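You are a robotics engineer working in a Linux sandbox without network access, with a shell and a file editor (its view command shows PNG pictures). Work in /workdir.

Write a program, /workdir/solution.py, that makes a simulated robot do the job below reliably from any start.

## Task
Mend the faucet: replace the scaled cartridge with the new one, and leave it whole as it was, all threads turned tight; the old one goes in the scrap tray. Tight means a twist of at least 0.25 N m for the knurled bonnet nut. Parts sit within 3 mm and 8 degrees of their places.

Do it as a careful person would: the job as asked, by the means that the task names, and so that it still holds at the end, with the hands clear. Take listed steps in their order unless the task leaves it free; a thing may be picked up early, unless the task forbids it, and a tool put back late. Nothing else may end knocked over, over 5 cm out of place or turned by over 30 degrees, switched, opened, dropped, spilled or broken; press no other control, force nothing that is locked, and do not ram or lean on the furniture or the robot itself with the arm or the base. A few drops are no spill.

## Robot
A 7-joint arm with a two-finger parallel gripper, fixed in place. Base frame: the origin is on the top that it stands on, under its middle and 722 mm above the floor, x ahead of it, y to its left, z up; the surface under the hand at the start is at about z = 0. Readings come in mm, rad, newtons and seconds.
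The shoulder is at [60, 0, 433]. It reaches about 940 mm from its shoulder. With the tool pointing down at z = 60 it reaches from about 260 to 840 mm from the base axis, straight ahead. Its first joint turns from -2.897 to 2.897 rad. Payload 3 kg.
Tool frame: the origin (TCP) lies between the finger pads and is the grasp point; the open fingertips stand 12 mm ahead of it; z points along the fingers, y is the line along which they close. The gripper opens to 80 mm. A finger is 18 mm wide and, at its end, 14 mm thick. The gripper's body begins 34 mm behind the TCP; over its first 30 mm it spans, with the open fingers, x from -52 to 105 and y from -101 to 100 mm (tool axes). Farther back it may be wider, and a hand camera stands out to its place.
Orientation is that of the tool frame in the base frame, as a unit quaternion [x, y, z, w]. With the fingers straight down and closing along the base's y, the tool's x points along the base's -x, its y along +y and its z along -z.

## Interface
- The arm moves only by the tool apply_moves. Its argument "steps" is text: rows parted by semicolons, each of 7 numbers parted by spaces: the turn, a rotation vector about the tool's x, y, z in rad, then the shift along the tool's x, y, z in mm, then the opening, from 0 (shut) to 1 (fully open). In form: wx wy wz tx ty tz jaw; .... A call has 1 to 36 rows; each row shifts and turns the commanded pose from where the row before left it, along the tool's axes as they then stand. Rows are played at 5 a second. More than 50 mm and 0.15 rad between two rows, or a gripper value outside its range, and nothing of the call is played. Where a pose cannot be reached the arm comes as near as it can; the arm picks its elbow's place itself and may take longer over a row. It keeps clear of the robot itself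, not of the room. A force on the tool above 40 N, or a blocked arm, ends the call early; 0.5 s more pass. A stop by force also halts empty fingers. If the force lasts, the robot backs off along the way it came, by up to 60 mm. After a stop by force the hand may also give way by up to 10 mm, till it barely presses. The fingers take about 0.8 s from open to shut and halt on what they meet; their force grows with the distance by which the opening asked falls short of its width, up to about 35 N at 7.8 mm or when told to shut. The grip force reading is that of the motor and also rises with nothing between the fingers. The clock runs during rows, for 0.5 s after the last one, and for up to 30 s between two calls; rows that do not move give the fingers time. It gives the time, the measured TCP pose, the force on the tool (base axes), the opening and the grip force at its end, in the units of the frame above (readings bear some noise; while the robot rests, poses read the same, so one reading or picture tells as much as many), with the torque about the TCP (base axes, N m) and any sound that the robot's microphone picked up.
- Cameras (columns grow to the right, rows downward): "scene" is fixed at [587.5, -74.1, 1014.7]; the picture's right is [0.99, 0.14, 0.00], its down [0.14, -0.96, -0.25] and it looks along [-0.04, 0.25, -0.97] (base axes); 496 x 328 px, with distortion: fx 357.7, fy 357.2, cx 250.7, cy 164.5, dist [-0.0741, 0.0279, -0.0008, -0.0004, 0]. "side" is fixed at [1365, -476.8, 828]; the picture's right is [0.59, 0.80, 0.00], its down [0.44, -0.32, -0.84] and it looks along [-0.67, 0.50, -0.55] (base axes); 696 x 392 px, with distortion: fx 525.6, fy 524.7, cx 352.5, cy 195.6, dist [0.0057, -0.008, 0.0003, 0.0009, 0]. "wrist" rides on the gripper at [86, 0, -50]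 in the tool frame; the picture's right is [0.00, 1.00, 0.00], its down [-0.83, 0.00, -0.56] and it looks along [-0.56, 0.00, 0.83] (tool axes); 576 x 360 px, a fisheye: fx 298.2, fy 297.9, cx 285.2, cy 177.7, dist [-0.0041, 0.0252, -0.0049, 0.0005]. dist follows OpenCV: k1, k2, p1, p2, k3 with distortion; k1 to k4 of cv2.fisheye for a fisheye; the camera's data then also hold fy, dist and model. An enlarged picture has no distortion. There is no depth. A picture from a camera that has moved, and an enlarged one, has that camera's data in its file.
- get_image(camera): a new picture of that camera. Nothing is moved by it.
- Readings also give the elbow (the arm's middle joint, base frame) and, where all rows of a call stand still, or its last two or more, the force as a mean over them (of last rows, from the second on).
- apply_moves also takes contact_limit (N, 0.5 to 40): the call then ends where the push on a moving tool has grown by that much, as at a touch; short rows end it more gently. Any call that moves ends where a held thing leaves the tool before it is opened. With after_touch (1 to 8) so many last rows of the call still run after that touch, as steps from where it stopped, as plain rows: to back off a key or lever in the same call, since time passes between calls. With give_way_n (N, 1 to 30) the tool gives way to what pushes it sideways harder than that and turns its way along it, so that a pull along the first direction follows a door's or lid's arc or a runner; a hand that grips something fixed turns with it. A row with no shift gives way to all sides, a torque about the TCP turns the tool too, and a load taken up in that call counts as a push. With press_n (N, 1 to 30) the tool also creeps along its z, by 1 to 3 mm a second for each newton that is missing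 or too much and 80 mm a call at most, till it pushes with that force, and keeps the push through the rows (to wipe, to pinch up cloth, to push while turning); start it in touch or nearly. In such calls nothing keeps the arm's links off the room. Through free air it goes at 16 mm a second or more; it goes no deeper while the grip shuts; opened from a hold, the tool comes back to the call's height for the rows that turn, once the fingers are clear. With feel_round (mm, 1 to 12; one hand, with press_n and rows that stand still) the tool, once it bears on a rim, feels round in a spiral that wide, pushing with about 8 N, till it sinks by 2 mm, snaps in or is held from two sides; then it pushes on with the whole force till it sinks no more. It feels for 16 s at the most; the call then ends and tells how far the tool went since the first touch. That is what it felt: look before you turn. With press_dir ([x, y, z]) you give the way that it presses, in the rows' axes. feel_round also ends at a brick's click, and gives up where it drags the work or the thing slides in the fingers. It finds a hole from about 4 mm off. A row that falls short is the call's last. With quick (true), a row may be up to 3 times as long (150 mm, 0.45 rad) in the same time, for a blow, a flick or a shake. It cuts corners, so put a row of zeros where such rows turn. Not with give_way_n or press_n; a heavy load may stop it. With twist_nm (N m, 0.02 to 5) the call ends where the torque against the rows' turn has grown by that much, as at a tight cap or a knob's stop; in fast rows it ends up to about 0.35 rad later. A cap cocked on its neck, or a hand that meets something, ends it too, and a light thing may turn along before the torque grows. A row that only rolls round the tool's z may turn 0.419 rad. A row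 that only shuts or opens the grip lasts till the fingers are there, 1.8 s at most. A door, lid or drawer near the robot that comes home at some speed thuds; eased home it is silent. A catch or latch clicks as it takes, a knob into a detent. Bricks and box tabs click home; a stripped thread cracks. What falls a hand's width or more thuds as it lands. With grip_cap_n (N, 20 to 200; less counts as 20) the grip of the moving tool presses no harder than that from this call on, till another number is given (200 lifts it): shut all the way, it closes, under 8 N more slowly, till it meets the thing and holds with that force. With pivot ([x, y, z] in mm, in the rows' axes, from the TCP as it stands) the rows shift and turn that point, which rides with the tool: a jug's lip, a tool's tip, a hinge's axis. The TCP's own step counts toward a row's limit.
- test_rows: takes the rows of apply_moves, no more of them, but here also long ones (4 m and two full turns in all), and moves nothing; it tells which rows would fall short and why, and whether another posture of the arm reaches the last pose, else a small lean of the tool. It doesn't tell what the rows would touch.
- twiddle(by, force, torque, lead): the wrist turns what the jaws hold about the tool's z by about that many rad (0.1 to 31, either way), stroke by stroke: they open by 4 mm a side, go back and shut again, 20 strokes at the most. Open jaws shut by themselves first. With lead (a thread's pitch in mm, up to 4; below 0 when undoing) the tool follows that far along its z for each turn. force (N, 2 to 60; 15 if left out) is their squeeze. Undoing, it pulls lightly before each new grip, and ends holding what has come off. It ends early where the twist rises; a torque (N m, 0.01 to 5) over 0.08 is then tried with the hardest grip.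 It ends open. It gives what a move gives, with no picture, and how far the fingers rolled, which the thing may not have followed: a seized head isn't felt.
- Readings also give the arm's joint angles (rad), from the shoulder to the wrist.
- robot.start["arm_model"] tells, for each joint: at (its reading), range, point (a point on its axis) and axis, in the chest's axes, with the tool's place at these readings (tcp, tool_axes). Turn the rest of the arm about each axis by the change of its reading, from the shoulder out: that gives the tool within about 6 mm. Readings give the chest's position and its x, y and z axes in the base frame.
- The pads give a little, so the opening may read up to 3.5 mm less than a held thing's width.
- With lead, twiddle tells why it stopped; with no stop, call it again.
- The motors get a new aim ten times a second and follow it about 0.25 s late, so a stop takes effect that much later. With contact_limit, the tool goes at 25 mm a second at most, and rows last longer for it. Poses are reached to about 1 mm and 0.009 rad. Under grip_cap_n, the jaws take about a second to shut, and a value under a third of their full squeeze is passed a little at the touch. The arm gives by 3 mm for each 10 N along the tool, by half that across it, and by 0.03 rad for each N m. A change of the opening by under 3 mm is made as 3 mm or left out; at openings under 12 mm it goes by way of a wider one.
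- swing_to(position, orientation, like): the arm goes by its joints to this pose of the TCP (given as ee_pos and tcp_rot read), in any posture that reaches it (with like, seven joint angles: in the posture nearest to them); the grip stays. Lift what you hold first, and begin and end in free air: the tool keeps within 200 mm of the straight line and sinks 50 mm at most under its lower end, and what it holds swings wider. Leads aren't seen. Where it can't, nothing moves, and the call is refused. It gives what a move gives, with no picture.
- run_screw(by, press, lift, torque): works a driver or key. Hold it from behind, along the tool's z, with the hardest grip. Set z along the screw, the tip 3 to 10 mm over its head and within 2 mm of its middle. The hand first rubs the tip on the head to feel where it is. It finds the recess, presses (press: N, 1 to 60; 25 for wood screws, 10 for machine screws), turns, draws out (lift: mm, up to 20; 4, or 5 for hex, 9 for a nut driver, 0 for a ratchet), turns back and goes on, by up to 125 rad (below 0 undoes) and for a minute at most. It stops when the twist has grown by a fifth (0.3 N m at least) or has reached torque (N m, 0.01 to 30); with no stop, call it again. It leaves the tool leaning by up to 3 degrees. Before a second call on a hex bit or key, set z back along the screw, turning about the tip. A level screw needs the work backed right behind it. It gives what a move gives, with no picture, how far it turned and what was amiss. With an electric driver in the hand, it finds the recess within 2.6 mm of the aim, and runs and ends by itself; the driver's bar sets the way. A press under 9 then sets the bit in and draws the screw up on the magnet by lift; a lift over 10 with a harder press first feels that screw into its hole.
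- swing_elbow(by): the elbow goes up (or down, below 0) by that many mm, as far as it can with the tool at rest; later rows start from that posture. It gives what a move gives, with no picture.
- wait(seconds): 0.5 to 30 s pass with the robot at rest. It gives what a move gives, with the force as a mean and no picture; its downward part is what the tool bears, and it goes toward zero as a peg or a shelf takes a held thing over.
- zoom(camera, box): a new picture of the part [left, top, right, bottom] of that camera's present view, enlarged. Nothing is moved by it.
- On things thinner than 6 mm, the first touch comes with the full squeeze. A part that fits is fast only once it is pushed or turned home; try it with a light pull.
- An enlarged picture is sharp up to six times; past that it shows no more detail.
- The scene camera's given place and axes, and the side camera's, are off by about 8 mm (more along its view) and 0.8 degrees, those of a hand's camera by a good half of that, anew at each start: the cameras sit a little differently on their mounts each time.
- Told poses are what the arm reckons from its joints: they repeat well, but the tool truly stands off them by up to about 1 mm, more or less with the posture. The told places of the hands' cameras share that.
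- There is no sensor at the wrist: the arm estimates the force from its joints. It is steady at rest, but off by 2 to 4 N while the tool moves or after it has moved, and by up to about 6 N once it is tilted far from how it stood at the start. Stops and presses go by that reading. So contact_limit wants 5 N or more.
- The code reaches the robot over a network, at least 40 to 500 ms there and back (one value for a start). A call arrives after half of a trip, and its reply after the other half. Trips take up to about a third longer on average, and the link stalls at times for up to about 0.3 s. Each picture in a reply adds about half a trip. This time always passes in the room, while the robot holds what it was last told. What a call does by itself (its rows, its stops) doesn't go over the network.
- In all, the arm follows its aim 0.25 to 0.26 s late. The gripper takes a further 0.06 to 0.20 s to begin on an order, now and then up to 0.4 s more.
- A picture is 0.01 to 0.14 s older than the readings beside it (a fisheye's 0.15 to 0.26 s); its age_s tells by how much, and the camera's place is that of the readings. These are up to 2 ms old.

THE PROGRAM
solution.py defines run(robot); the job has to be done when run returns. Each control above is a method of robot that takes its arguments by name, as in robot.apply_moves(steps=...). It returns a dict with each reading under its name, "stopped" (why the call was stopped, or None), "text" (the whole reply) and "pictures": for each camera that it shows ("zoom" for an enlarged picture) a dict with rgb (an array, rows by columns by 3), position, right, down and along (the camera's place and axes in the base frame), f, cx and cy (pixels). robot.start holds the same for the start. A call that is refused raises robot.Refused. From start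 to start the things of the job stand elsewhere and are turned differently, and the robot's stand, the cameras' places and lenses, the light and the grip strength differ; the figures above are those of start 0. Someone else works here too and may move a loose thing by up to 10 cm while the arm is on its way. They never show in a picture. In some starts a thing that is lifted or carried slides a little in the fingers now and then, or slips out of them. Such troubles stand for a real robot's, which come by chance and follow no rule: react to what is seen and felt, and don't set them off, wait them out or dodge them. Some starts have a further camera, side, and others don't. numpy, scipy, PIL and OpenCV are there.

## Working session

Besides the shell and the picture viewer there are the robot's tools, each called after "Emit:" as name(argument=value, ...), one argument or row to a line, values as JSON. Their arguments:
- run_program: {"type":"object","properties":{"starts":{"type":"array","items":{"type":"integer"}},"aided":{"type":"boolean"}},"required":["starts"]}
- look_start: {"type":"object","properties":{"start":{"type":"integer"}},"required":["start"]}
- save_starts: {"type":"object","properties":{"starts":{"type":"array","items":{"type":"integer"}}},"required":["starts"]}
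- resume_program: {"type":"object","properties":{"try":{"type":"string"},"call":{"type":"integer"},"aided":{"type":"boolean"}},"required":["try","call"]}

Start 0 reads:
clock: 0.0
ee_pos: [303.5, 356.4, 326.8]
tcp_rot: [0.0, 1.0, 0.0, 0.0]
ft_force: [-0.6, -0.5, -1.0]
torque: [0.05, -0.11, -0.01]
width: 80.0
grip_force: 0.2
joint angles: [0.913, -0.188, 0.059, 2.581, 0.016, 0.75, 0.96]
elbow: [69.0, 20.0, 759.0]
chest position: [0.1, 0.0, 433.0]
chest axes: [[1.0, -0.0004, 0.0], [0.0004, 1.0, 0.0], [0.0, 0.0, 1.0]]
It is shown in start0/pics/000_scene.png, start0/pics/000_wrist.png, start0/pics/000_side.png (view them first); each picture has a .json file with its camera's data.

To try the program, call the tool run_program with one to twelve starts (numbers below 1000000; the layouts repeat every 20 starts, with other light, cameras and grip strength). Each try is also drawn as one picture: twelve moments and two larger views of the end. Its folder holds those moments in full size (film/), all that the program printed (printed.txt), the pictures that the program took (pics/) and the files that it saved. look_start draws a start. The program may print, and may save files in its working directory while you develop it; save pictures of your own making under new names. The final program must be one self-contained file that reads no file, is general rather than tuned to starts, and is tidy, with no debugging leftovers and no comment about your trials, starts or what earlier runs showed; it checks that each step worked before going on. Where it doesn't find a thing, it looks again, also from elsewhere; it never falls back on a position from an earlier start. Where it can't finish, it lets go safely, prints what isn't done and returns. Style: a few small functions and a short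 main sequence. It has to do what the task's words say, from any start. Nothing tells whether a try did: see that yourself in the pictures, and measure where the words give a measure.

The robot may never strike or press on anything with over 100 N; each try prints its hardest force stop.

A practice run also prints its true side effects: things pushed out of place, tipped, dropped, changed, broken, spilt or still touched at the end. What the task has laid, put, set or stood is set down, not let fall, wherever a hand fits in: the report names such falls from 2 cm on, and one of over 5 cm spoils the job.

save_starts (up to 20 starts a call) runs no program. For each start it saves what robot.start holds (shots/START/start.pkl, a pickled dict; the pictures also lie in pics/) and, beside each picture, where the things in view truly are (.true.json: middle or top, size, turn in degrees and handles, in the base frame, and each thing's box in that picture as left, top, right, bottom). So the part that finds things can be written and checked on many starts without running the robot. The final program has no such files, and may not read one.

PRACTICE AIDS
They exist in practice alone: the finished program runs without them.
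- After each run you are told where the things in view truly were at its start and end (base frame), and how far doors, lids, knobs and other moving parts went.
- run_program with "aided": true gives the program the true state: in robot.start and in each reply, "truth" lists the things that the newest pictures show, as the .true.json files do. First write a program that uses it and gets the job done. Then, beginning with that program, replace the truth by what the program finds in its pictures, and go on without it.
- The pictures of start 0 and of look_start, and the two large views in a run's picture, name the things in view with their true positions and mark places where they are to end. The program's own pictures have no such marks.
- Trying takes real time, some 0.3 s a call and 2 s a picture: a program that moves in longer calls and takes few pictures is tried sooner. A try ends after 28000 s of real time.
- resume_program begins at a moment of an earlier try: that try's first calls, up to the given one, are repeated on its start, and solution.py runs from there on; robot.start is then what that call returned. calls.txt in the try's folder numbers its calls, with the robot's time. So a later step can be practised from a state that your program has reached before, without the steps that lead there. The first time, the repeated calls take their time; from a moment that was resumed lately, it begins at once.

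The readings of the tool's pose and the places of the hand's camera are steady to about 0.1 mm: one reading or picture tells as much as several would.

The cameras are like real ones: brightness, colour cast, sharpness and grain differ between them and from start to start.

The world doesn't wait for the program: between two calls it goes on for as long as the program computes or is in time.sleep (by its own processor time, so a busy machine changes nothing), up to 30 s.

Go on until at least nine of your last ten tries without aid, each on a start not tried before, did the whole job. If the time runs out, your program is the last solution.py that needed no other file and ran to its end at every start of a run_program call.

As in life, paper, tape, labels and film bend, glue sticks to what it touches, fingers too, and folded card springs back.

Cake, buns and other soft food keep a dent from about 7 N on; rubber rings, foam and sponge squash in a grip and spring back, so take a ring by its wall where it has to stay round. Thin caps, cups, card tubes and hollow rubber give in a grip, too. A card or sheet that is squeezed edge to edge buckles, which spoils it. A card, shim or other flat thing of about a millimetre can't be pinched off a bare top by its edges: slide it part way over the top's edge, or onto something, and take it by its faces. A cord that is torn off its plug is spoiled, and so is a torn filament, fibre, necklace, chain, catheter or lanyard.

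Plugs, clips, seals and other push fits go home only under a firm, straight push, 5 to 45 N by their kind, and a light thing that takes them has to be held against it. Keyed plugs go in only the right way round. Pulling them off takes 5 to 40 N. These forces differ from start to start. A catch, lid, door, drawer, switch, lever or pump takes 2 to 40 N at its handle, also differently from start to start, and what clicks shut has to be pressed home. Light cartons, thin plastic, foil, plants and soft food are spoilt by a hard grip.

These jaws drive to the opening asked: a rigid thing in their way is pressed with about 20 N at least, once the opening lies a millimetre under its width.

```bash
cd /workdir; ls -laR . | head -50; cat start0/pics/*.json; nproc; free -g; python3 -V; pip list 2>/dev/null
```

```text
.:
total 16
drwxr-xr-x  4 agent agent 4096 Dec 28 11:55 .
drwxr-xr-x 22 root  root  4096 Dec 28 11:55 ..
drwxr-xr-x  2 agent agent 4096 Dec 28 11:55 pics
drwxr-xr-x  3 agent agent 4096 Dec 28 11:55 start0

./pics:
total 8
drwxr-xr-x 2 agent agent 4096 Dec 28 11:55 .
drwxr-xr-x 4 agent agent 4096 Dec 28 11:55 ..

./start0:
total 12
drwxr-xr-x 3 agent agent 4096 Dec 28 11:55 .
drwxr-xr-x 4 agent agent 4096 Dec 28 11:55 ..
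drwxr-xr-x 2 agent agent 4096 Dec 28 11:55 pics

./start0/pics:
total 992
drwxr-xr-x 2 agent agent   4096 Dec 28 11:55 .
drwxr-xr-x 3 agent agent   4096 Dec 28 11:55 ..
-rw-r--r-- 1 agent agent    275 Jan  1  1970 000_scene.json
-rw-r--r-- 1 agent agent 259134 Jan  1  1970 000_scene.png
-rw-r--r-- 1 agent agent    271 Jan  1  1970 000_side.json
-rw-r--r-- 1 agent agent 429828 Jan  1  1970 000_side.png
-rw-r--r-- 1 agent agent    266 Jan  1  1970 000_wrist.json
-rw-r--r-- 1 agent agent 300754 Jan  1  1970 000_wrist.png
{"position": [587.5, -74.1, 1014.7], "right": [0.9898, 0.1424, 0.0], "down": [0.1378, -0.9576, -0.2532], "along": [-0.0361, 0.2506, -0.9674], "f": 357.7, "cx": 250.7, "cy": 164.5, "fy": 357.2, "dist": [-0.0741, 0.0279, -0.0008, -0.0004, 0], "model": "radial", "age_s": 0.054}{"position": [1365.0, -476.8, 828.0], "right": [0.5941, 0.8044, 0.0], "down": [0.4385, -0.3238, -0.8384], "along": [-0.6744, 0.4981, -0.5451], "f": 525.6, "cx": 352.5, "cy": 195.6, "fy": 524.7, "dist": [0.0057, -0.008, 0.0003, 0.0009, 0], "model": "radial", "age_s": 0.1}{"position": [218.1, 355.8, 377.3], "right": [0.0006, 1.0, 0.0], "down": [0.8273, -0.0005, 0.5618], "along": [0.5618, -0.0004, -0.8273], "f": 298.2, "cx": 285.2, "cy": 177.7, "fy": 297.9, "dist": [-0.0041, 0.0252, -0.0049, 0.0005], "model": "fisheye", "age_s": 0.19}2
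               total        used        free      shared  buff/cache   available
Mem:               3           0           3           0           0           3
Swap:              0           0           0
Python 3.13.15
```

View /workdir/start0/pics/000_scene.png

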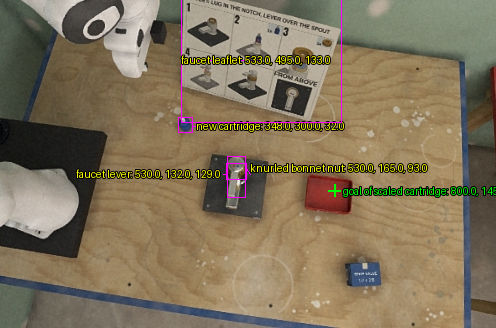

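View /workdir/start0/pics/000_wrist.png

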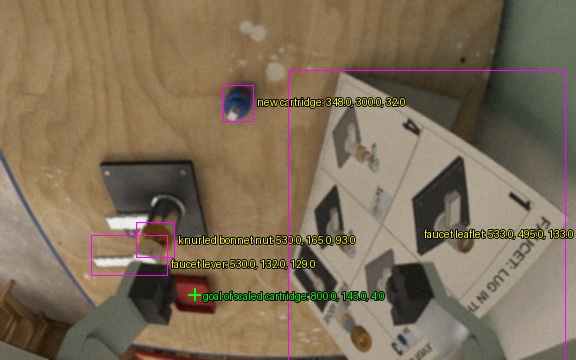

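View /workdir/start0/pics/000_side.png

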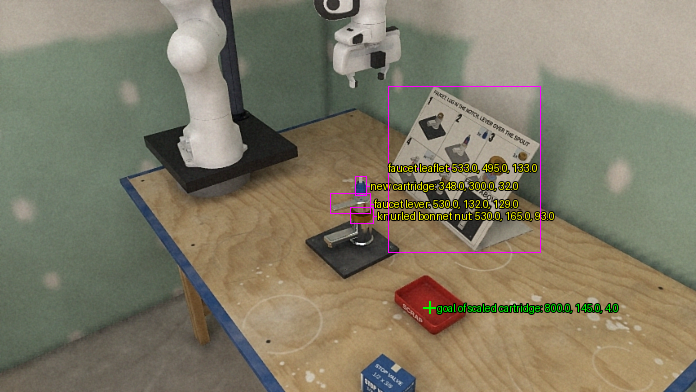

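Emit:
save_starts(
  starts=[0,1,2,3,4,5,6,7,8,9,10,11,12,13,14,15,16,17,18,19],
)

```text
shots/0: start.pkl, pics/000_scene.true.json, pics/000_wrist.true.json, pics/000_side.true.json
shots/1: start.pkl, pics/000_scene.true.json, pics/000_wrist.true.json, pics/000_side.true.json
shots/2: start.pkl, pics/000_scene.true.json, pics/000_wrist.true.json, pics/000_side.true.json
shots/3: start.pkl, pics/000_scene.true.json, pics/000_wrist.true.json, pics/000_side.true.json
shots/4: start.pkl, pics/000_scene.true.json, pics/000_wrist.true.json, pics/000_side.true.json
shots/5: start.pkl, pics/000_scene.true.json, pics/000_wrist.true.json, pics/000_side.true.json
shots/6: start.pkl, pics/000_scene.true.json, pics/000_wrist.true.json, pics/000_side.true.json
shots/7: start.pkl, pics/000_scene.true.json, pics/000_wrist.true.json, pics/000_side.true.json
shots/8: start.pkl, pics/000_scene.true.json, pics/000_wrist.true.json, pics/000_side.true.json
shots/9: start.pkl, pics/000_scene.true.json, pics/000_wrist.true.json, pics/000_side.true.json
shots/10: start.pkl, pics/000_scene.true.json, pics/000_wrist.true.json, pics/000_side.true.json
shots/11: start.pkl, pics/000_scene.true.json, pics/000_wrist.true.json, pics/000_side.true.json
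shots/12: start.pkl, pics/000_scene.true.json, pics/000_wrist.true.json, pics/000_side.true.json
shots/13: start.pkl, pics/000_scene.true.json, pics/000_wrist.true.json, pics/000_side.true.json
shots/14: start.pkl, pics/000_scene.true.json, pics/000_wrist.true.json, pics/000_side.true.json
shots/15: start.pkl, pics/000_scene.true.json, pics/000_wrist.true.json, pics/000_side.true.json
shots/16: start.pkl, pics/000_scene.true.json, pics/000_wrist.true.json, pics/000_side.true.json
shots/17: start.pkl, pics/000_scene.true.json, pics/000_wrist.true.json, pics/000_side.true.json
shots/18: start.pkl, pics/000_scene.true.json, pics/000_wrist.true.json, pics/000_side.true.json
shots/19: start.pkl, pics/000_scene.true.json, pics/000_wrist.true.json, pics/000_side.true.json
```

```bash
cd /workdir; ls -R shots | head -30; cat shots/0/pics/*.true.json; python3 -c "
import pickle
d=pickle.load(open('shots/0/start.pkl','rb'))
for k,v in d.items():
    if k=='pictures':
        for c,p in v.items(): print(c,{a:(b if a!='rgb' else b.shape) for a,b in p.items()})
    else: print(k,repr(v))
"; python3 -c "import cv2,scipy,numpy,PIL;print(cv2.__version__,scipy.__version__,numpy.__version__,PIL.__version__)"; python3 -c "import matplotlib"; python3 -c "import torch"; python3 -c "import sklearn"; which gcc g++ cc
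```

```text
shots:
0
1
10
11
12
13
14
15
16
17
18
19
2
3
4
5
6
7
8
9

shots/0:
pics
start.pkl

shots/0/pics:
000_scene.json
000_scene.png
000_scene.true.json
{"time_s": 0.0, "things": [{"name": "new cartridge", "centre": [348.0, 300.0, 32.0], "size": [35.0, 38.0, 64.0], "yaw": -127.0, "tilt": 0, "foot_top_z": [0.0, 64.0], "box": [178, 117, 192, 132]}, {"name": "knurled bonnet nut", "centre": [530.0, 165.0, 93.0], "size": [54.0, 54.0, 19.0], "yaw": 0.0, "tilt": 0, "foot_top_z": [83.0, 102.0], "box": [226, 163, 246, 179]}, {"name": "faucet lever", "centre": [530.0, 132.0, 129.0], "size": [44.0, 110.0, 36.0], "yaw": 0.0, "tilt": 0, "foot_top_z": [111.0, 147.0], "box": [227, 156, 245, 197]}, {"name": "scrap tray", "top": [800.0, 145.0, 4.0], "size": [116.0, 86.0], "yaw": 0.0}, {"name": "faucet leaflet", "centre": [533.0, 495.0, 133.0], "size": [420.0, 193.0, 265.0], "yaw": -9.0, "tilt": 0, "foot_top_z": [0.0, 265.0], "box": [181, -5, 341, 122]}]}{"time_s": 0.0, "things": [{"name": "new cartridge", "centre": [348.0, 300.0, 32.0], "size": [35.0, 38.0, 64.0], "yaw": -127.0, "tilt": 0, "foot_top_z": [0.0, 64.0], "box": [355, 176, 366, 195]}, {"name": "knurled bonnet nut", "centre": [530.0, 165.0, 93.0], "size": [54.0, 54.0, 19.0], "yaw": 0.0, "tilt": 0, "foot_top_z": [83.0, 102.0], "box": [350, 207, 373, 223]}, {"name": "faucet lever", "centre": [530.0, 132.0, 129.0], "size": [44.0, 110.0, 36.0], "yaw": 0.0, "tilt": 0, "foot_top_z": [111.0, 147.0], "box": [330, 193, 370, 213]}, {"name": "scrap tray", "top": [800.0, 145.0, 4.0], "size": [116.0, 86.0], "yaw": 0.0}, {"name": "faucet leaflet", "centre": [533.0, 495.0, 133.0], "size": [420.0, 193.0, 265.0], "yaw": -9.0, "tilt": 0, "foot_top_z": [0.0, 265.0], "box": [388, 86, 540, 252]}]}{"time_s": 0.0, "things": [{"name": "new cartridge",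 "centre": [348.0, 300.0, 32.0], "size": [35.0, 38.0, 64.0], "yaw": -127.0, "tilt": 0, "foot_top_z": [0.0, 64.0], "box": [223, 85, 253, 121]}, {"name": "knurled bonnet nut", "centre": [530.0, 165.0, 93.0], "size": [54.0, 54.0, 19.0], "yaw": 0.0, "tilt": 0, "foot_top_z": [83.0, 102.0], "box": [136, 222, 174, 257]}, {"name": "faucet lever", "centre": [530.0, 132.0, 129.0], "size": [44.0, 110.0, 36.0], "yaw": 0.0, "tilt": 0, "foot_top_z": [111.0, 147.0], "box": [91, 235, 167, 275]}, {"name": "scrap tray", "top": [800.0, 145.0, 4.0], "size": [116.0, 86.0], "yaw": 0.0}, {"name": "faucet leaflet", "centre": [533.0, 495.0, 133.0], "size": [420.0, 193.0, 265.0], "yaw": -9.0, "tilt": 0, "foot_top_z": [0.0, 265.0], "box": [288, 70, 565, 399]}]}stopped None
text 'clock: 0.0\nee_pos: [303.5, 356.4, 326.8]\ntcp_rot: [0.0, 1.0, 0.0, 0.0]\nft_force: [-0.6, -0.5, -1.0]\ntorque: [0.05, -0.11, -0.01]\nwidth: 80.0\ngrip_force: 0.2\njoint angles: [0.913, -0.188, 0.059, 2.581, 0.016, 0.75, 0.96]\nelbow: [69.0, 20.0, 759.0]\nchest position: [0.1, 0.0, 433.0]\nchest axes: [[1.0, -0.0004, 0.0], [0.0004, 1.0, 0.0], [0.0, 0.0, 1.0]]'
clock 0.0
ee_pos [303.5, 356.4, 326.8]
tcp_rot [0.0, 1.0, 0.0, 0.0]
ft_force [-0.6, -0.5, -1.0]
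torque [0.05, -0.11, -0.01]
width 80.0
grip_force 0.2
joint angles [0.913, -0.188, 0.059, 2.581, 0.016, 0.75, 0.96]
elbow [69.0, 20.0, 759.0]
chest position [0.1, 0.0, 433.0]
chest axes [[1.0, -0.0004, 0.0], [0.0004, 1.0, 0.0], [0.0, 0.0, 1.0]]
scene {'position': array([ 587.5,  -74.1, 1014.7]), 'right': array([0.9898, 0.1424, 0.    ]), 'down': array([ 0.1378, -0.9576, -0.2532]), 'along': array([-0.0361,  0.2506, -0.9674]), 'f': 357.7, 'cx': 250.7, 'cy': 164.5, 'fy': 357.2, 'dist': array([-0.0741,  0.0279, -0.0008, -0.0004,  0.    ]), 'model': 'radial', 'age_s': 0.054, 'rgb': (328, 496, 3)}
wrist {'position': array([218.1, 355.8, 377.3]), 'right': array([6.e-04, 1.e+00, 0.e+00]), 'down': array([ 8.273e-01, -5.000e-04,  5.618e-01]), 'along': array([ 5.618e-01, -4.000e-04, -8.273e-01]), 'f': 298.2, 'cx': 285.2, 'cy': 177.7, 'fy': 297.9, 'dist': array([-0.0041,  0.0252, -0.0049,  0.0005]), 'model': 'fisheye', 'age_s': 0.19, 'rgb': (360, 576, 3)}
side {'position': array([1365. , -476.8,  828. ]), 'right': array([0.5941, 0.8044, 0.    ]), 'down': array([ 0.4385, -0.3238, -0.8384]), 'along': array([-0.6744,  0.4981, -0.5451]), 'f': 525.6, 'cx': 352.5, 'cy': 195.6, 'fy': 524.7, 'dist': array([ 0.0057, -0.008 ,  0.0003,  0.0009,  0.    ]), 'model': 'radial', 'age_s': 0.1, 'rgb': (392, 696, 3)}
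arm_model {'at': [0.91351, -0.1885, 0.05917, 2.58099, 0.01623, 0.74997, 0.95993], 'range': [[-2.86234, 2.86234], [-1.72788, 1.72788], [-2.86234, 2.86234], [0.10472, 3.03687], [-2.86234, 2.86234], [-0.57596, 3.12414], [-3.64774, 2.07694]], 'point': [[60.0, 0.0, 0.0], [60.0, 0.0, 0.0], [23.8, -46.9, 310.4], [69.4, 20.1, 325.9], [253.0, 284.5, 100.8], [253.0, 284.5, 100.8], [303.4, 356.5, -6.3]], 'axis': [[0.0, 0.0, 1.0], [-0.7917, 0.611, 0.0], [-0.1145, -0.1483, 0.9823], [-0.8257, 0.564, -0.0111], [0.3907, 0.5576, -0.7324], [-0.819, 0.5737, -0.0001], [-0.0005, -0.0008, -1.0]], 'slides': [False, False, False, False, False, False, False], 'tcp': [303.4, 356.4, -106.3], 'tool_axes': [[-1.0, 0.0001, 0.0005], [0.0001, 1.0, -0.0008], [-0.0005, -0.0008, -1.0]]}
4.12.0 1.16.1 2.3.5 12.3.0Traceback (most recent call last):
  File "<string>", line 1, in <module>
    import matplotlib
ModuleNotFoundError: No module named 'matplotlib'
Traceback (most recent call last):
  File "<string>", line 1, in <module>
    import torch
ModuleNotFoundError: No module named 'torch'
Traceback (most recent call last):
  File "<string>", line 1, in <module>
    import sklearn
ModuleNotFoundError: No module named 'sklearn'
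which: no gcc in (/usr/local/sbin:/usr/local/bin:/usr/sbin:/usr/bin:/sbin:/bin)
which: no g++ in (/usr/local/sbin:/usr/local/bin:/usr/sbin:/usr/bin:/sbin:/bin)
which: no cc in (/usr/local/sbin:/usr/local/bin:/usr/sbin:/usr/bin:/sbin:/bin)
```

```bash
cd /workdir; mkdir -p dev; cat > dev/ov.py <<'E'
import pickle,json,numpy as np,cv2
for cam in ['scene','wrist','side']:
    ims=[]
    for s in range(20):
        d=pickle.load(open(f'shots/{s}/start.pkl','rb'))
        if cam not in d['pictures']: continue
        im=d['pictures'][cam]['rgb'][...,::-1].copy()
        if cam=='scene':
            print(s,d['ee_pos'],d['tcp_rot'],d['joint angles'],list(d['pictures']),[p['rgb'].shape for p in d['pictures'].values()],d['pictures']['scene']['position'],d['chest position'],d['arm_model']['point'][0])
            for t in json.load(open(f'shots/{s}/pics/000_scene.true.json'))['things']:
                print('    ',t['name'],t.get('centre',t.get('top')),t['size'],t['yaw'],t.get('foot_top_z'))
        im=cv2.resize(im,(496,328)); cv2.putText(im,str(s),(5,25),0,0.9,(0,255,255),2)
        ims.append(im)
    while len(ims)%4: ims.append(ims[0]*0)
    cv2.imwrite(f'dev/ov_{cam}.png',np.vstack([np.hstack(ims[i:i+4]) for i in range(0,len(ims),4)]))
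E
python3 dev/ov.py
```

```text
0 [303.5, 356.4, 326.8] [0.0, 1.0, 0.0, 0.0] [0.913, -0.188, 0.059, 2.581, 0.016, 0.75, 0.96] ['scene', 'wrist', 'side'] [(328, 496, 3), (360, 576, 3), (392, 696, 3)] [ 587.5  -74.1 1014.7] [0.1, 0.0, 433.0] [60.0, 0.0, 0.0]
     new cartridge [348.0, 300.0, 32.0] [35.0, 38.0, 64.0] -127.0 [0.0, 64.0]
     knurled bonnet nut [530.0, 165.0, 93.0] [54.0, 54.0, 19.0] 0.0 [83.0, 102.0]
     faucet lever [530.0, 132.0, 129.0] [44.0, 110.0, 36.0] 0.0 [111.0, 147.0]
     scrap tray [800.0, 145.0, 4.0] [116.0, 86.0] 0.0 None
     faucet leaflet [533.0, 495.0, 133.0] [420.0, 193.0, 265.0] -9.0 [0.0, 265.0]
1 [-47.7, 483.2, 426.2] [0.0, 1.0, 0.0, 0.001] [0.904, -0.23, 0.846, 2.251, 0.195, 1.052, 1.641] ['scene', 'wrist', 'side'] [(328, 496, 3), (360, 576, 3), (392, 696, 3)] [  34.   495.5 1060.1] [-0.3, -0.0, 433.2] [60.0, 0.0, 0.0]
     new cartridge [271.0, 245.0, 32.0] [35.0, 38.0, 64.0] -102.0 [0.0, 64.0]
     knurled bonnet nut [235.0, 530.0, 93.0] [54.0, 54.0, 19.0] 90.0 [83.0, 102.0]
     faucet lever [268.0, 530.0, 129.0] [44.0, 110.0, 36.0] 90.0 [111.0, 147.0]
     scrap tray [255.0, 800.0, 4.0] [116.0, 86.0] 90.0 None
     faucet leaflet [-3.0, 470.0, 133.0] [420.0, 193.0, 265.0] 110.0 [0.0, 265.0]
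2 [-66.5, 445.5, 340.1] [0.0, 1.0, 0.0, 0.0] [0.993, -0.187, 0.855, 2.464, 0.194, 0.81, 1.705] ['scene', 'wrist', 'side'] [(328, 496, 3), (360, 576, 3), (392, 696, 3)] [ 351.8   67.3 1316.8] [0.1, -0.1, 433.1] [60.0, 0.0, 0.0]
     new cartridge [168.0, 541.0, 32.0] [35.0, 38.0, 64.0] 116.0 [0.0, 64.0]
     knurled bonnet nut [258.0, 491.0, 93.0] [54.0, 54.0, 19.0] 45.0 [83.0, 102.0]
     faucet lever [281.0, 468.0, 129.0] [44.0, 110.0, 36.0] 45.0 [111.0, 147.0]
     scrap tray [463.0, 668.0, 4.0] [116.0, 86.0] 45.0 None
     faucet leaflet [75.0, 724.0, 133.0] [420.0, 193.0, 265.0] 33.0 [0.0, 265.0]
3 [484.5, -25.5, 329.7] [0.0, 1.0, 0.0, 0.0] [-0.051, -0.213, -0.009, 2.599, -0.003, 0.756, -0.058] ['scene', 'wrist', 'side'] [(328, 496, 3), (360, 576, 3), (392, 696, 3)] [294.3 438.8 994.2] [0.0, 0.1, 432.9] [60.0, 0.0, 0.0]
     new cartridge [736.0, 389.0, 32.0] [35.0, 38.0, 64.0] -111.0 [0.0, 64.0]
     knurled bonnet nut [590.0, 216.0, 93.0] [54.0, 54.0, 19.0] -135.0 [83.0, 102.0]
     faucet lever [567.0, 239.0, 129.0] [44.0, 110.0, 36.0] -135.0 [111.0, 147.0]
     scrap tray [385.0, 39.0, 4.0] [116.0, 86.0] -135.0 None
     scrap tray [385.0, 39.0, 14.0] [130.0, 100.0, 28.0] -135.0 [0.0, 28.0]
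     faucet leaflet [723.0, 75.0, 133.0] [420.0, 193.0, 265.0] -133.0 [0.0, 265.0]
4 [415.1, 133.0, 371.8] [0.0, 1.0, 0.0, 0.0] [0.311, -0.442, 0.047, 2.686, 0.026, 0.897, 0.339] ['scene', 'wrist', 'side'] [(328, 496, 3), (360, 576, 3), (392, 696, 3)] [ 386.4  473.1 1024.3] [-0.0, -0.0, 433.0] [60.0, 0.0, 0.0]
     new cartridge [212.0, 376.0, 32.0] [35.0, 38.0, 64.0] 61.0 [0.0, 64.0]
     knurled bonnet nut [329.0, 421.0, 93.0] [54.0, 54.0, 19.0] 45.0 [83.0, 102.0]
     faucet lever [352.0, 398.0, 129.0] [44.0, 110.0, 36.0] 45.0 [111.0, 147.0]
     scrap tray [534.0, 598.0, 4.0] [116.0, 86.0] 45.0 None
5 [429.6, 152.3, 408.1] [0.001, 1.0, 0.002, 0.0] [0.347, -0.426, 0.038, 2.573, 0.023, 0.995, 0.374] ['scene', 'wrist', 'side'] [(328, 496, 3), (360, 576, 3), (392, 696, 3)] [ 475.8   24.1 1065.8] [0.0, -0.1, 433.0] [60.0, 0.0, 0.0]
     new cartridge [583.0, -289.0, 32.0] [35.0, 38.0, 64.0] 70.0 [0.0, 64.0]
     knurled bonnet nut [463.0, -201.0, 93.0] [54.0, 54.0, 19.0] 135.0 [83.0, 102.0]
     faucet lever [487.0, -178.0, 129.0] [44.0, 110.0, 36.0] 135.0 [111.0, 147.0]
     scrap tray [286.0, 4.0, 4.0] [116.0, 86.0] 135.0 None
     valve box [357.0, 230.0, 25.0] [80.0, 60.0, 50.0] 145.0 [0.0, 50.0]
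6 [105.2, 495.2, 370.1] [0.0, 1.0, 0.001, 0.0] [1.363, -0.075, 0.115, 2.327, 0.012, 0.89, 1.471] ['scene', 'wrist', 'side'] [(328, 496, 3), (360, 576, 3), (392, 696, 3)] [ 622.8  222.4 1042.4] [0.1, -0.1, 433.0] [60.0, 0.0, 0.0]
     new cartridge [397.0, 195.0, 32.0] [35.0, 38.0, 64.0] 62.0 [0.0, 64.0]
     knurled bonnet nut [329.0, 421.0, 93.0] [54.0, 54.0, 19.0] 45.0 [83.0, 102.0]
     faucet lever [352.0, 398.0, 129.0] [44.0, 110.0, 36.0] 45.0 [111.0, 147.0]
     scrap tray [534.0, 598.0, 4.0] [116.0, 86.0] 45.0 None
     faucet leaflet [81.0, 572.0, 133.0] [420.0, 193.0, 265.0] 59.0 [0.0, 265.0]
7 [219.9, 378.0, 416.1] [0.0, 1.0, -0.001, 0.0] [1.145, -0.4, 0.024, 2.527, 0.012, 1.014, 1.161] ['scene', 'wrist', 'side'] [(328, 496, 3), (360, 576, 3), (392, 696, 3)] [ 531.6  183.  1051.4] [-0.1, 0.1, 432.9] [60.0, 0.0, 0.0]
     new cartridge [401.0, 276.0, 32.0] [35.0, 38.0, 64.0] -6.0 [0.0, 64.0]
     knurled bonnet nut [329.0, 421.0, 93.0] [54.0, 54.0, 19.0] 45.0 [83.0, 102.0]
     faucet lever [352.0, 398.0, 129.0] [44.0, 110.0, 36.0] 45.0 [111.0, 147.0]
     scrap tray [534.0, 598.0, 4.0] [116.0, 86.0] 45.0 None
     faucet leaflet [88.0, 558.0, 133.0] [420.0, 193.0, 265.0] 51.0 [0.0, 265.0]
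8 [460.3, 188.8, 369.1] [0.0, 1.0, 0.0, 0.0] [0.405, -0.234, 0.035, 2.501, 0.01, 0.874, 0.433] ['scene', 'wrist', 'side'] [(328, 496, 3), (360, 576, 3), (392, 696, 3)] [461.3 528.7 958.4] [0.2, 0.2, 433.1] [60.0, 0.0, 0.0]
     new cartridge [722.0, 193.0, 32.0] [35.0, 38.0, 64.0] -31.0 [0.0, 64.0]
     knurled bonnet nut [570.0, 135.0, 93.0] [54.0, 54.0, 19.0] -180.0 [83.0, 102.0]
     faucet lever [570.0, 168.0, 129.0] [44.0, 110.0, 36.0] 180.0 [111.0, 147.0]
     scrap tray [300.0, 155.0, 4.0] [116.0, 86.0] 180.0 None
     faucet leaflet [521.0, -71.0, 133.0] [420.0, 193.0, 265.0] -176.0 [0.0, 265.0]
     scrap tray [300.0, 155.0, 14.0] [130.0, 100.0, 28.0] 180.0 [0.0, 28.0]
9 [216.2, 337.6, 372.6] [0.0, 1.0, 0.0, 0.0] [1.119, -0.468, 0.017, 2.707, 0.01, 0.904, 1.129] ['scene', 'wrist', 'side'] [(328, 496, 3), (360, 576, 3), (392, 696, 3)] [ 298.1  574.9 1018.9] [0.0, -0.2, 432.9] [60.0, 0.0, 0.0]
     new cartridge [295.0, 376.0, 32.0] [35.0, 38.0, 64.0] -174.0 [0.0, 64.0]
     knurled bonnet nut [329.0, 492.0, 93.0] [54.0, 54.0, 19.0] 45.0 [83.0, 102.0]
     faucet lever [352.0, 468.0, 129.0] [44.0, 110.0, 36.0] 45.0 [111.0, 147.0]
     scrap tray [534.0, 668.0, 4.0] [116.0, 86.0] 45.0 None
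     faucet leaflet [102.0, 542.0, 133.0] [420.0, 193.0, 265.0] 60.0 [0.0, 265.0]
10 [545.1, -33.9, 401.1] [0.0, 1.0, 0.0, 0.0] [-0.058, -0.148, -0.012, 2.321, -0.002, 0.967, -0.068] ['scene', 'wrist', 'side'] [(328, 496, 3), (360, 576, 3), (392, 696, 3)] [ 392.   323.5 1035.6] [-0.0, 0.0, 432.9] [60.0, 0.0, 0.0]
     new cartridge [705.0, 153.0, 32.0] [35.0, 38.0, 64.0] -93.0 [0.0, 64.0]
     knurled bonnet nut [570.0, 235.0, 93.0] [54.0, 54.0, 19.0] -180.0 [83.0, 102.0]
     faucet lever [570.0, 268.0, 129.0] [44.0, 110.0, 36.0] 180.0 [111.0, 147.0]
     scrap tray [300.0, 255.0, 4.0] [116.0, 86.0] 180.0 None
     faucet leaflet [433.0, -75.0, 133.0] [420.0, 193.0, 265.0] -162.0 [0.0, 265.0]
11 [407.6, 183.9, 399.1] [-0.001, 1.0, 0.0, 0.0] [0.449, -0.436, 0.038, 2.606, 0.017, 0.972, 0.471] ['scene', 'wrist', 'side'] [(328, 496, 3), (360, 576, 3), (392, 696, 3)] [  93.2  280.6 1086.4] [0.0, -0.1, 433.1] [60.0, 0.0, 0.0]
     new cartridge [86.0, 629.0, 32.0] [35.0, 38.0, 64.0] -114.0 [0.0, 64.0]
     knurled bonnet nut [265.0, 570.0, 93.0] [54.0, 54.0, 19.0] -90.0 [83.0, 102.0]
     faucet lever [232.0, 570.0, 129.0] [44.0, 110.0, 36.0] -90.0 [111.0, 147.0]
     scrap tray [245.0, 300.0, 4.0] [116.0, 86.0] -90.0 None
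     scrap tray [245.0, 300.0, 14.0] [130.0, 100.0, 28.0] -90.0 [0.0, 28.0]
12 [460.9, -151.2, 324.3] [0.0, 1.0, 0.0, 0.0] [0.339, -0.25, -0.712, 2.588, -0.237, 0.759, -0.185] ['scene', 'wrist', 'side'] [(328, 496, 3), (360, 576, 3), (392, 696, 3)] [ 440.5 -440.2  959.2] [0.1, 0.1, 433.1] [60.0, 0.0, 0.0]
     new cartridge [362.0, -327.0, 32.0] [35.0, 38.0, 64.0] 136.0 [0.0, 64.0]
     knurled bonnet nut [534.0, -272.0, 93.0] [54.0, 54.0, 19.0] 135.0 [83.0, 102.0]
     faucet lever [557.0, -249.0, 129.0] [44.0, 110.0, 36.0] 135.0 [111.0, 147.0]
     scrap tray [357.0, -67.0, 4.0] [116.0, 86.0] 135.0 None
     scrap tray [357.0, -67.0, 14.0] [130.0, 100.0, 28.0] 135.0 [0.0, 28.0]
     faucet leaflet [227.0, -421.0, 133.0] [420.0, 193.0, 265.0] 138.0 [0.0, 265.0]
     valve box [428.0, 159.0, 25.0] [80.0, 60.0, 50.0] 145.0 [0.0, 50.0]
13 [369.0, 307.0, 371.9] [0.0, 1.0, 0.0, 0.0] [0.749, -0.258, 0.033, 2.519, 0.01, 0.881, 0.773] ['scene', 'wrist', 'side'] [(328, 496, 3), (360, 576, 3), (392, 696, 3)] [ 429.1  396.8 1396.2] [0.1, -0.0, 432.9] [60.0, 0.0, 0.0]
     new cartridge [713.0, 305.0, 32.0] [35.0, 38.0, 64.0] -144.0 [0.0, 64.0]
     knurled bonnet nut [520.0, 235.0, 93.0] [54.0, 54.0, 19.0] -180.0 [83.0, 102.0]
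     faucet lever [520.0, 268.0, 129.0] [44.0, 110.0, 36.0] 180.0 [111.0, 147.0]
     scrap tray [250.0, 255.0, 4.0] [116.0, 86.0] 180.0 None
     scrap tray [250.0, 255.0, 14.0] [130.0, 100.0, 28.0] 180.0 [0.0, 28.0]
     faucet leaflet [419.0, 1.0, 133.0] [420.0, 193.0, 265.0] 161.0 [0.0, 265.0]
     valve box [140.0, 465.0, 25.0] [80.0, 60.0, 50.0] -170.0 [0.0, 50.0]
14 [230.9, 339.4, 342.6] [0.002, 1.0, 0.0, 0.0] [1.093, -0.382, 0.012, 2.721, 0.007, 0.805, 1.101] ['scene', 'wrist', 'side'] [(328, 496, 3), (360, 576, 3), (392, 696, 3)] [ 591.4   82.5 1040. ] [0.0, -0.1, 433.1] [60.0, 0.0, 0.0]
     new cartridge [492.0, 353.0, 32.0] [35.0, 38.0, 64.0] -175.0 [0.0, 64.0]
     knurled bonnet nut [530.0, 265.0, 93.0] [54.0, 54.0, 19.0] 0.0 [83.0, 102.0]
     faucet lever [530.0, 232.0, 129.0] [44.0, 110.0, 36.0] 0.0 [111.0, 147.0]
     scrap tray [800.0, 245.0, 4.0] [116.0, 86.0] 0.0 None
     faucet leaflet [518.0, 525.0, 133.0] [420.0, 193.0, 265.0] -8.0 [0.0, 265.0]
15 [124.8, 503.0, 406.8] [0.001, 1.0, -0.001, -0.002] [1.344, -0.093, 0.094, 2.243, 0.014, 0.993, 1.433] ['scene', 'wrist', 'side'] [(328, 496, 3), (360, 576, 3), (392, 696, 3)] [ 309.5  409.3 1006. ] [0.1, -0.0, 433.0] [60.0, 0.0, 0.0]
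     new cartridge [262.0, 256.0, 32.0] [35.0, 38.0, 64.0] 116.0 [0.0, 64.0]
     knurled bonnet nut [329.0, 350.0, 93.0] [54.0, 54.0, 19.0] 45.0 [83.0, 102.0]
     faucet lever [352.0, 327.0, 129.0] [44.0, 110.0, 36.0] 45.0 [111.0, 147.0]
     scrap tray [534.0, 527.0, 4.0] [116.0, 86.0] 45.0 None
     faucet leaflet [181.0, 650.0, 133.0] [420.0, 193.0, 265.0] 45.0 [0.0, 265.0]
16 [-152.8, 460.4, 431.0] [0.0, 1.0, 0.0, 0.0] [1.438, -0.138, 0.548, 2.206, 0.082, 1.054, 1.941] ['scene', 'wrist', 'side'] [(328, 496, 3), (360, 576, 3), (392, 696, 3)] [   9.3  525.8 1013.6] [0.1, -0.1, 433.0] [60.0, 0.0, 0.0]
     new cartridge [297.0, 659.0, 32.0] [35.0, 38.0, 64.0] 90.0 [0.0, 64.0]
     knurled bonnet nut [308.0, 498.0, 93.0] [54.0, 54.0, 19.0] -135.0 [83.0, 102.0]
     faucet lever [284.0, 522.0, 129.0] [44.0, 110.0, 36.0] -135.0 [111.0, 147.0]
     scrap tray [103.0, 322.0, 4.0] [116.0, 86.0] -135.0 None
     valve box [-124.0, 392.0, 25.0] [80.0, 60.0, 50.0] -125.0 [0.0, 50.0]
17 [-61.8, 446.6, 332.1] [0.0, 1.0, 0.0, 0.0] [1.077, -0.15, 0.761, 2.475, 0.148, 0.78, 1.728] ['scene', 'wrist', 'side'] [(328, 496, 3), (360, 576, 3), (392, 696, 3)] [   8.9  761.8 1022.9] [0.1, -0.1, 432.9] [60.0, 0.0, 0.0]
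     new cartridge [114.0, 784.0, 32.0] [35.0, 38.0, 64.0] -68.0 [0.0, 64.0]
     knurled bonnet nut [265.0, 570.0, 93.0] [54.0, 54.0, 19.0] -90.0 [83.0, 102.0]
     faucet lever [232.0, 570.0, 129.0] [44.0, 110.0, 36.0] -90.0 [111.0, 147.0]
     scrap tray [245.0, 300.0, 4.0] [116.0, 86.0] -90.0 None
     valve box [35.0, 190.0, 25.0] [80.0, 60.0, 50.0] -80.0 [0.0, 50.0]
18 [442.3, -117.2, 386.0] [0.0, 1.0, 0.0, -0.001] [-0.288, -0.394, -0.009, 2.606, -0.005, 0.932, -0.293] ['scene', 'wrist', 'side'] [(328, 496, 3), (360, 576, 3), (392, 696, 3)] [ 451.9  166.3 1020.3] [-0.1, -0.1, 433.0] [60.0, 0.0, 0.0]
     new cartridge [732.0, 188.0, 32.0] [35.0, 38.0, 64.0] 125.0 [0.0, 64.0]
     knurled bonnet nut [570.0, 235.0, 93.0] [54.0, 54.0, 19.0] -180.0 [83.0, 102.0]
     faucet lever [570.0, 268.0, 129.0] [44.0, 110.0, 36.0] 180.0 [111.0, 147.0]
     scrap tray [300.0, 255.0, 4.0] [116.0, 86.0] 180.0 None
     faucet leaflet [599.0, -26.0, 133.0] [420.0, 193.0, 265.0] 169.0 [0.0, 265.0]
19 [310.3, 431.7, 373.5] [0.0, 1.0, 0.0, 0.0] [1.0, -0.075, 0.044, 2.314, 0.003, 0.901, 1.042] ['scene', 'wrist', 'side'] [(328, 496, 3), (360, 576, 3), (392, 696, 3)] [551.3 571.9 963.2] [0.1, 0.1, 433.1] [60.0, 0.0, 0.0]
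     new cartridge [193.0, 472.0, 32.0] [35.0, 38.0, 64.0] 73.0 [0.0, 64.0]
     knurled bonnet nut [258.0, 421.0, 93.0] [54.0, 54.0, 19.0] 45.0 [83.0, 102.0]
     faucet lever [281.0, 397.0, 129.0] [44.0, 110.0, 36.0] 45.0 [111.0, 147.0]
     scrap tray [463.0, 598.0, 4.0] [116.0, 86.0] 45.0 None
     faucet leaflet [127.0, 638.0, 133.0] [420.0, 193.0, 265.0] 52.0 [0.0, 265.0]
     scrap tray [463.0, 598.0, 14.0] [130.0, 100.0, 28.0] 45.0 [0.0, 28.0]
```

View /workdir/dev/ov_scene.png

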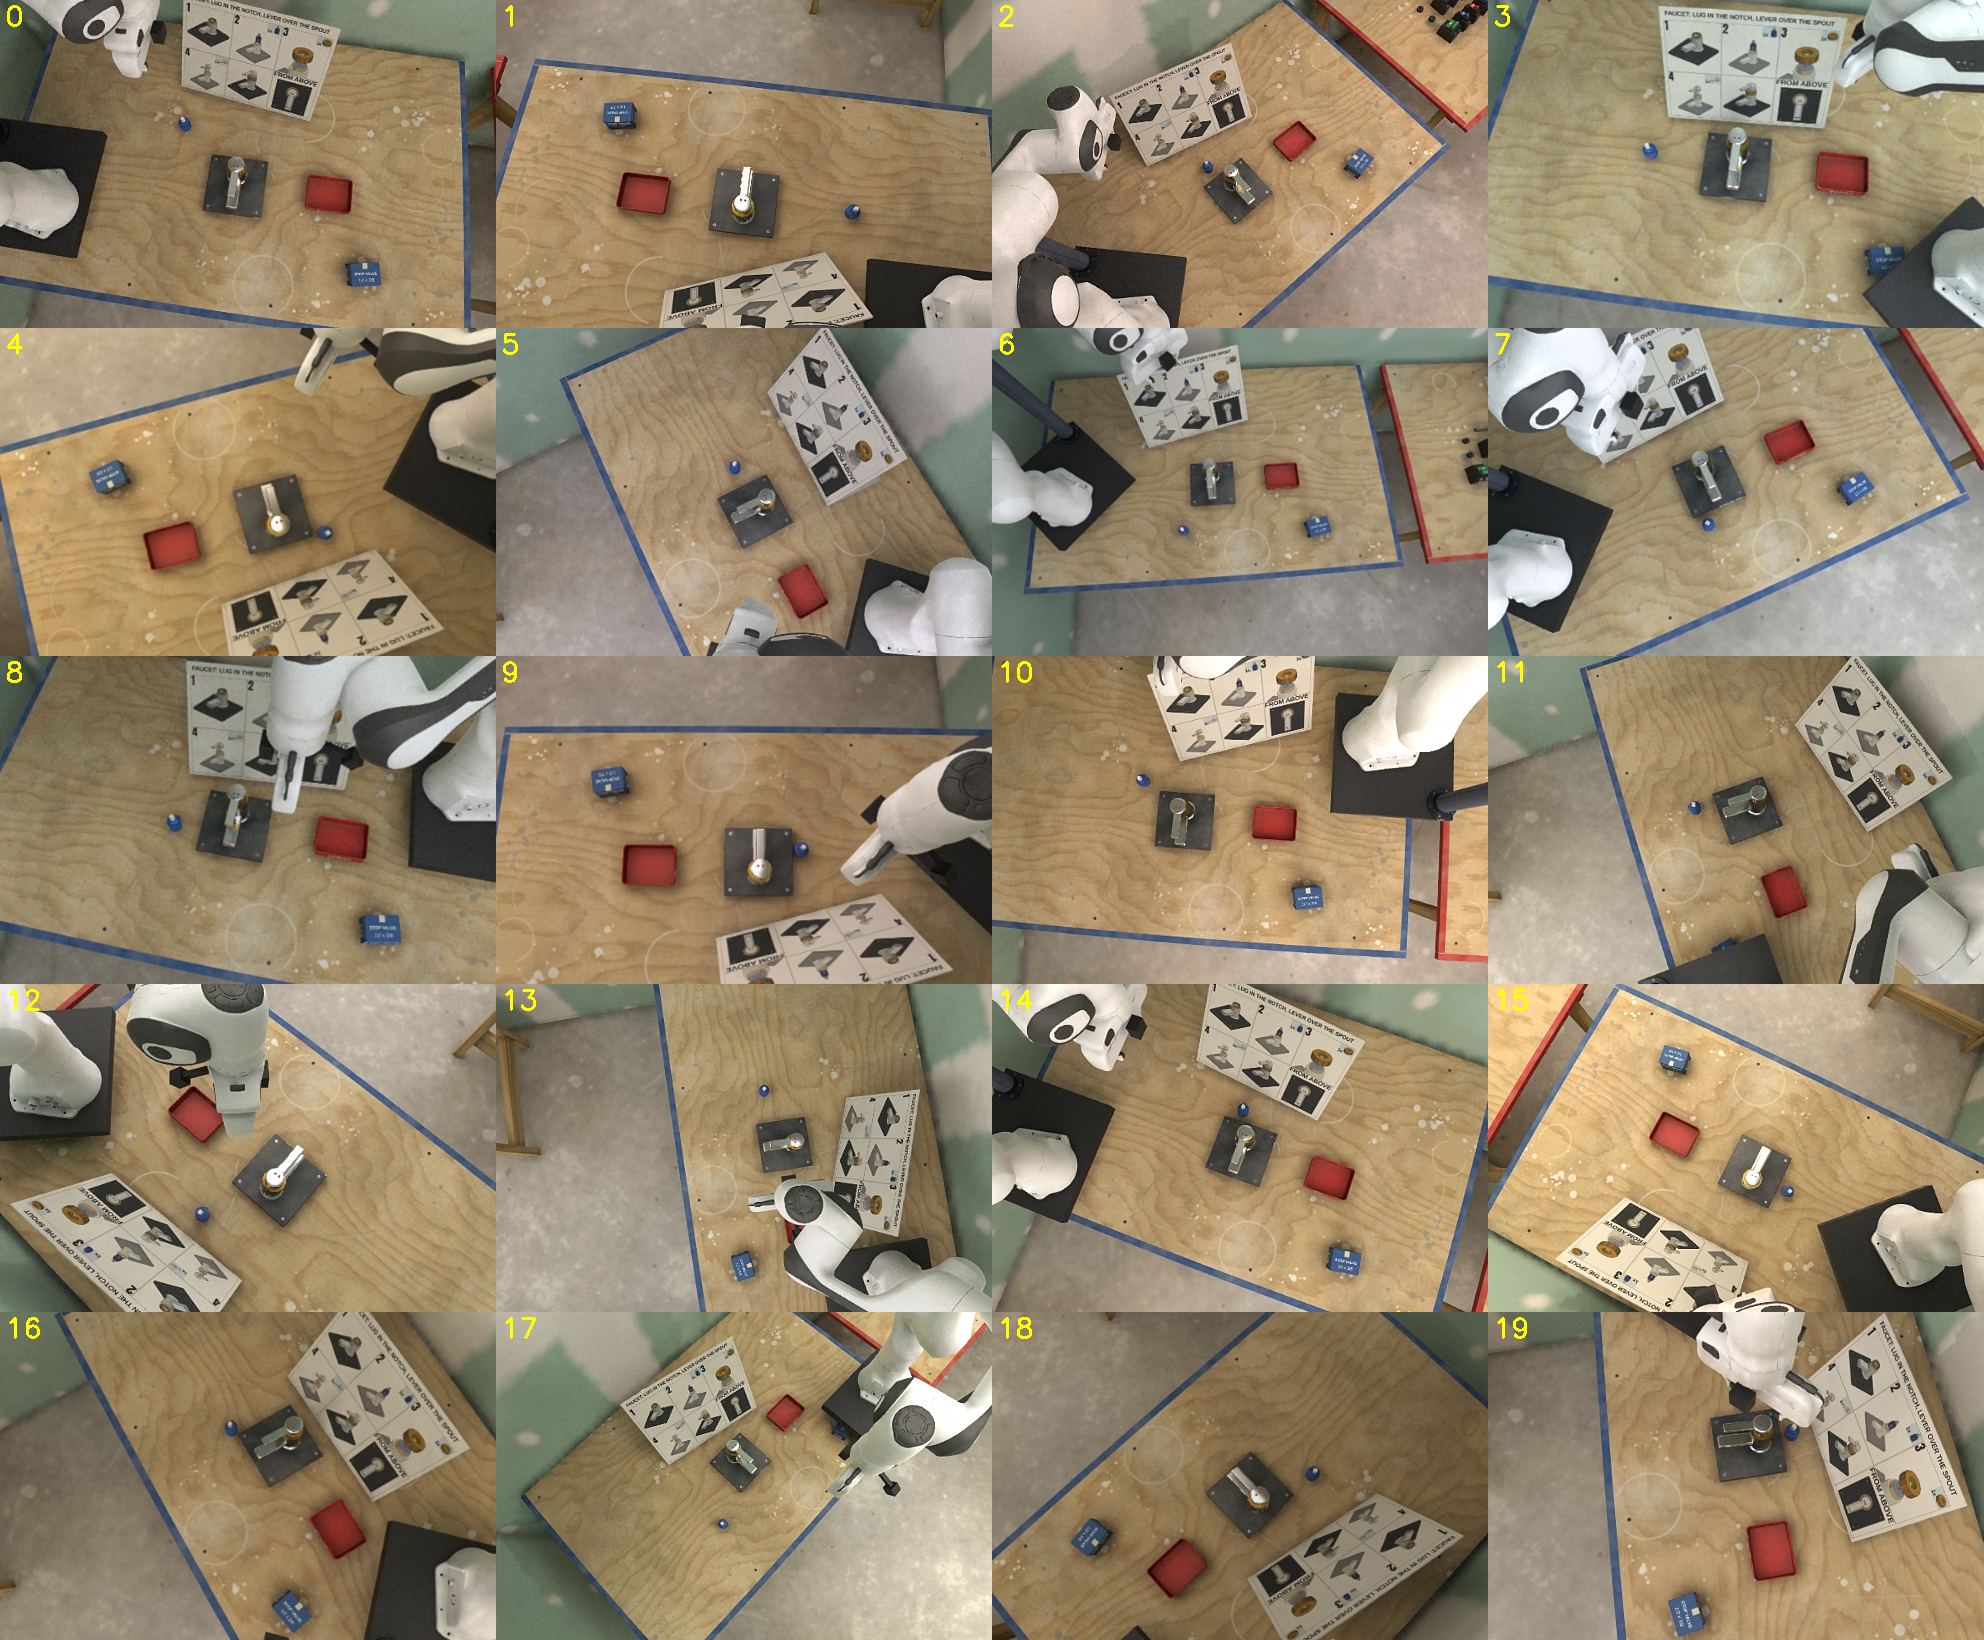

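```bash
cd /workdir; cat > dev/lib0.py <<'E'
import numpy as np, cv2, pickle
from scipy.spatial.transform import Rotation as Rot

def down(yaw, lean=0.0):
    """Tool orientation, fingers down; tool x points along heading yaw. lean tips fingers toward tool +x."""
    x = np.array([np.cos(yaw), np.sin(yaw), 0]); z = np.array([0, 0, -1.])
    R = np.column_stack([x, np.cross(z, x), z])
    return R @ Rot.from_rotvec([0, lean, 0]).as_matrix()

class Arm:
    def __init__(s, robot):
        s.r = robot; s.last = robot.start; s.jaw = 1.0; s.sync()
    def sync(s):
        s.p = np.array(s.last['ee_pos'], float); s.R = Rot.from_quat(s.last['tcp_rot']).as_matrix()
    def rows(s, p, R, jaw, step=40, turn=0.14):
        rv = Rot.from_matrix(s.R.T @ R).as_rotvec(); d = np.array(p) - s.p
        n = max(1, int(np.ceil(max(np.linalg.norm(d) / step, np.linalg.norm(rv) / turn))))
        out = []; Rc = s.R.copy()
        for i in range(n):
            t = Rc.T @ d / n
            out.append([*(rv / n), *t, jaw]); Rc = Rc @ Rot.from_rotvec(rv / n).as_matrix()
        return out
    def play(s, rows, **k):
        for i in range(0, len(rows), 36):
            s.last = s.r.apply_moves(steps='; '.join(' '.join('%.5f' % v for v in r) for r in rows[i:i + 36]), **k)
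            if s.last['stopped']: print('STOP', s.last['stopped']); break
        s.sync(); return s.last
    def go(s, p, R=None, jaw=None, step=40, turn=0.14, **k):
        if jaw is not None: s.jaw = jaw
        return s.play(s.rows(p, s.R if R is None else R, s.jaw, step, turn), **k)
E
cat dev/lib0.py > solution.py; cat >> solution.py <<'E'

def run(robot):
    a = Arm(robot)
    print(robot.start.get('truth'))
    robot.zoom(camera='scene', box=[170, 0, 350, 125])
    robot.zoom(camera='side', box=[385, 80, 545, 255])
    robot.zoom(camera='side', box=[300, 170, 410, 280])
    r = a.go([533, 300, 330], down(-np.pi/2, 0)); print(r['text']); print(r['pictures'].keys())
    r = robot.get_image(camera='wrist'); print(r['text'])
    r = robot.zoom(camera='wrist', box=[100, 0, 300, 150]); print(r['text']); print({k:v for k,v in r['pictures']['zoom'].items() if k!='rgb'})
    robot.zoom(camera='wrist', box=[280, 0, 480, 150])
    r = a.go([533, 330, 300], down(-np.pi/2, -0.3)); print(r['text'])
    for x in (100, 230, 360):
        for y in (0, 110):
            robot.zoom(camera='wrist', box=[x, y, x+140, y+120])
E
```

```text
(no output)
```

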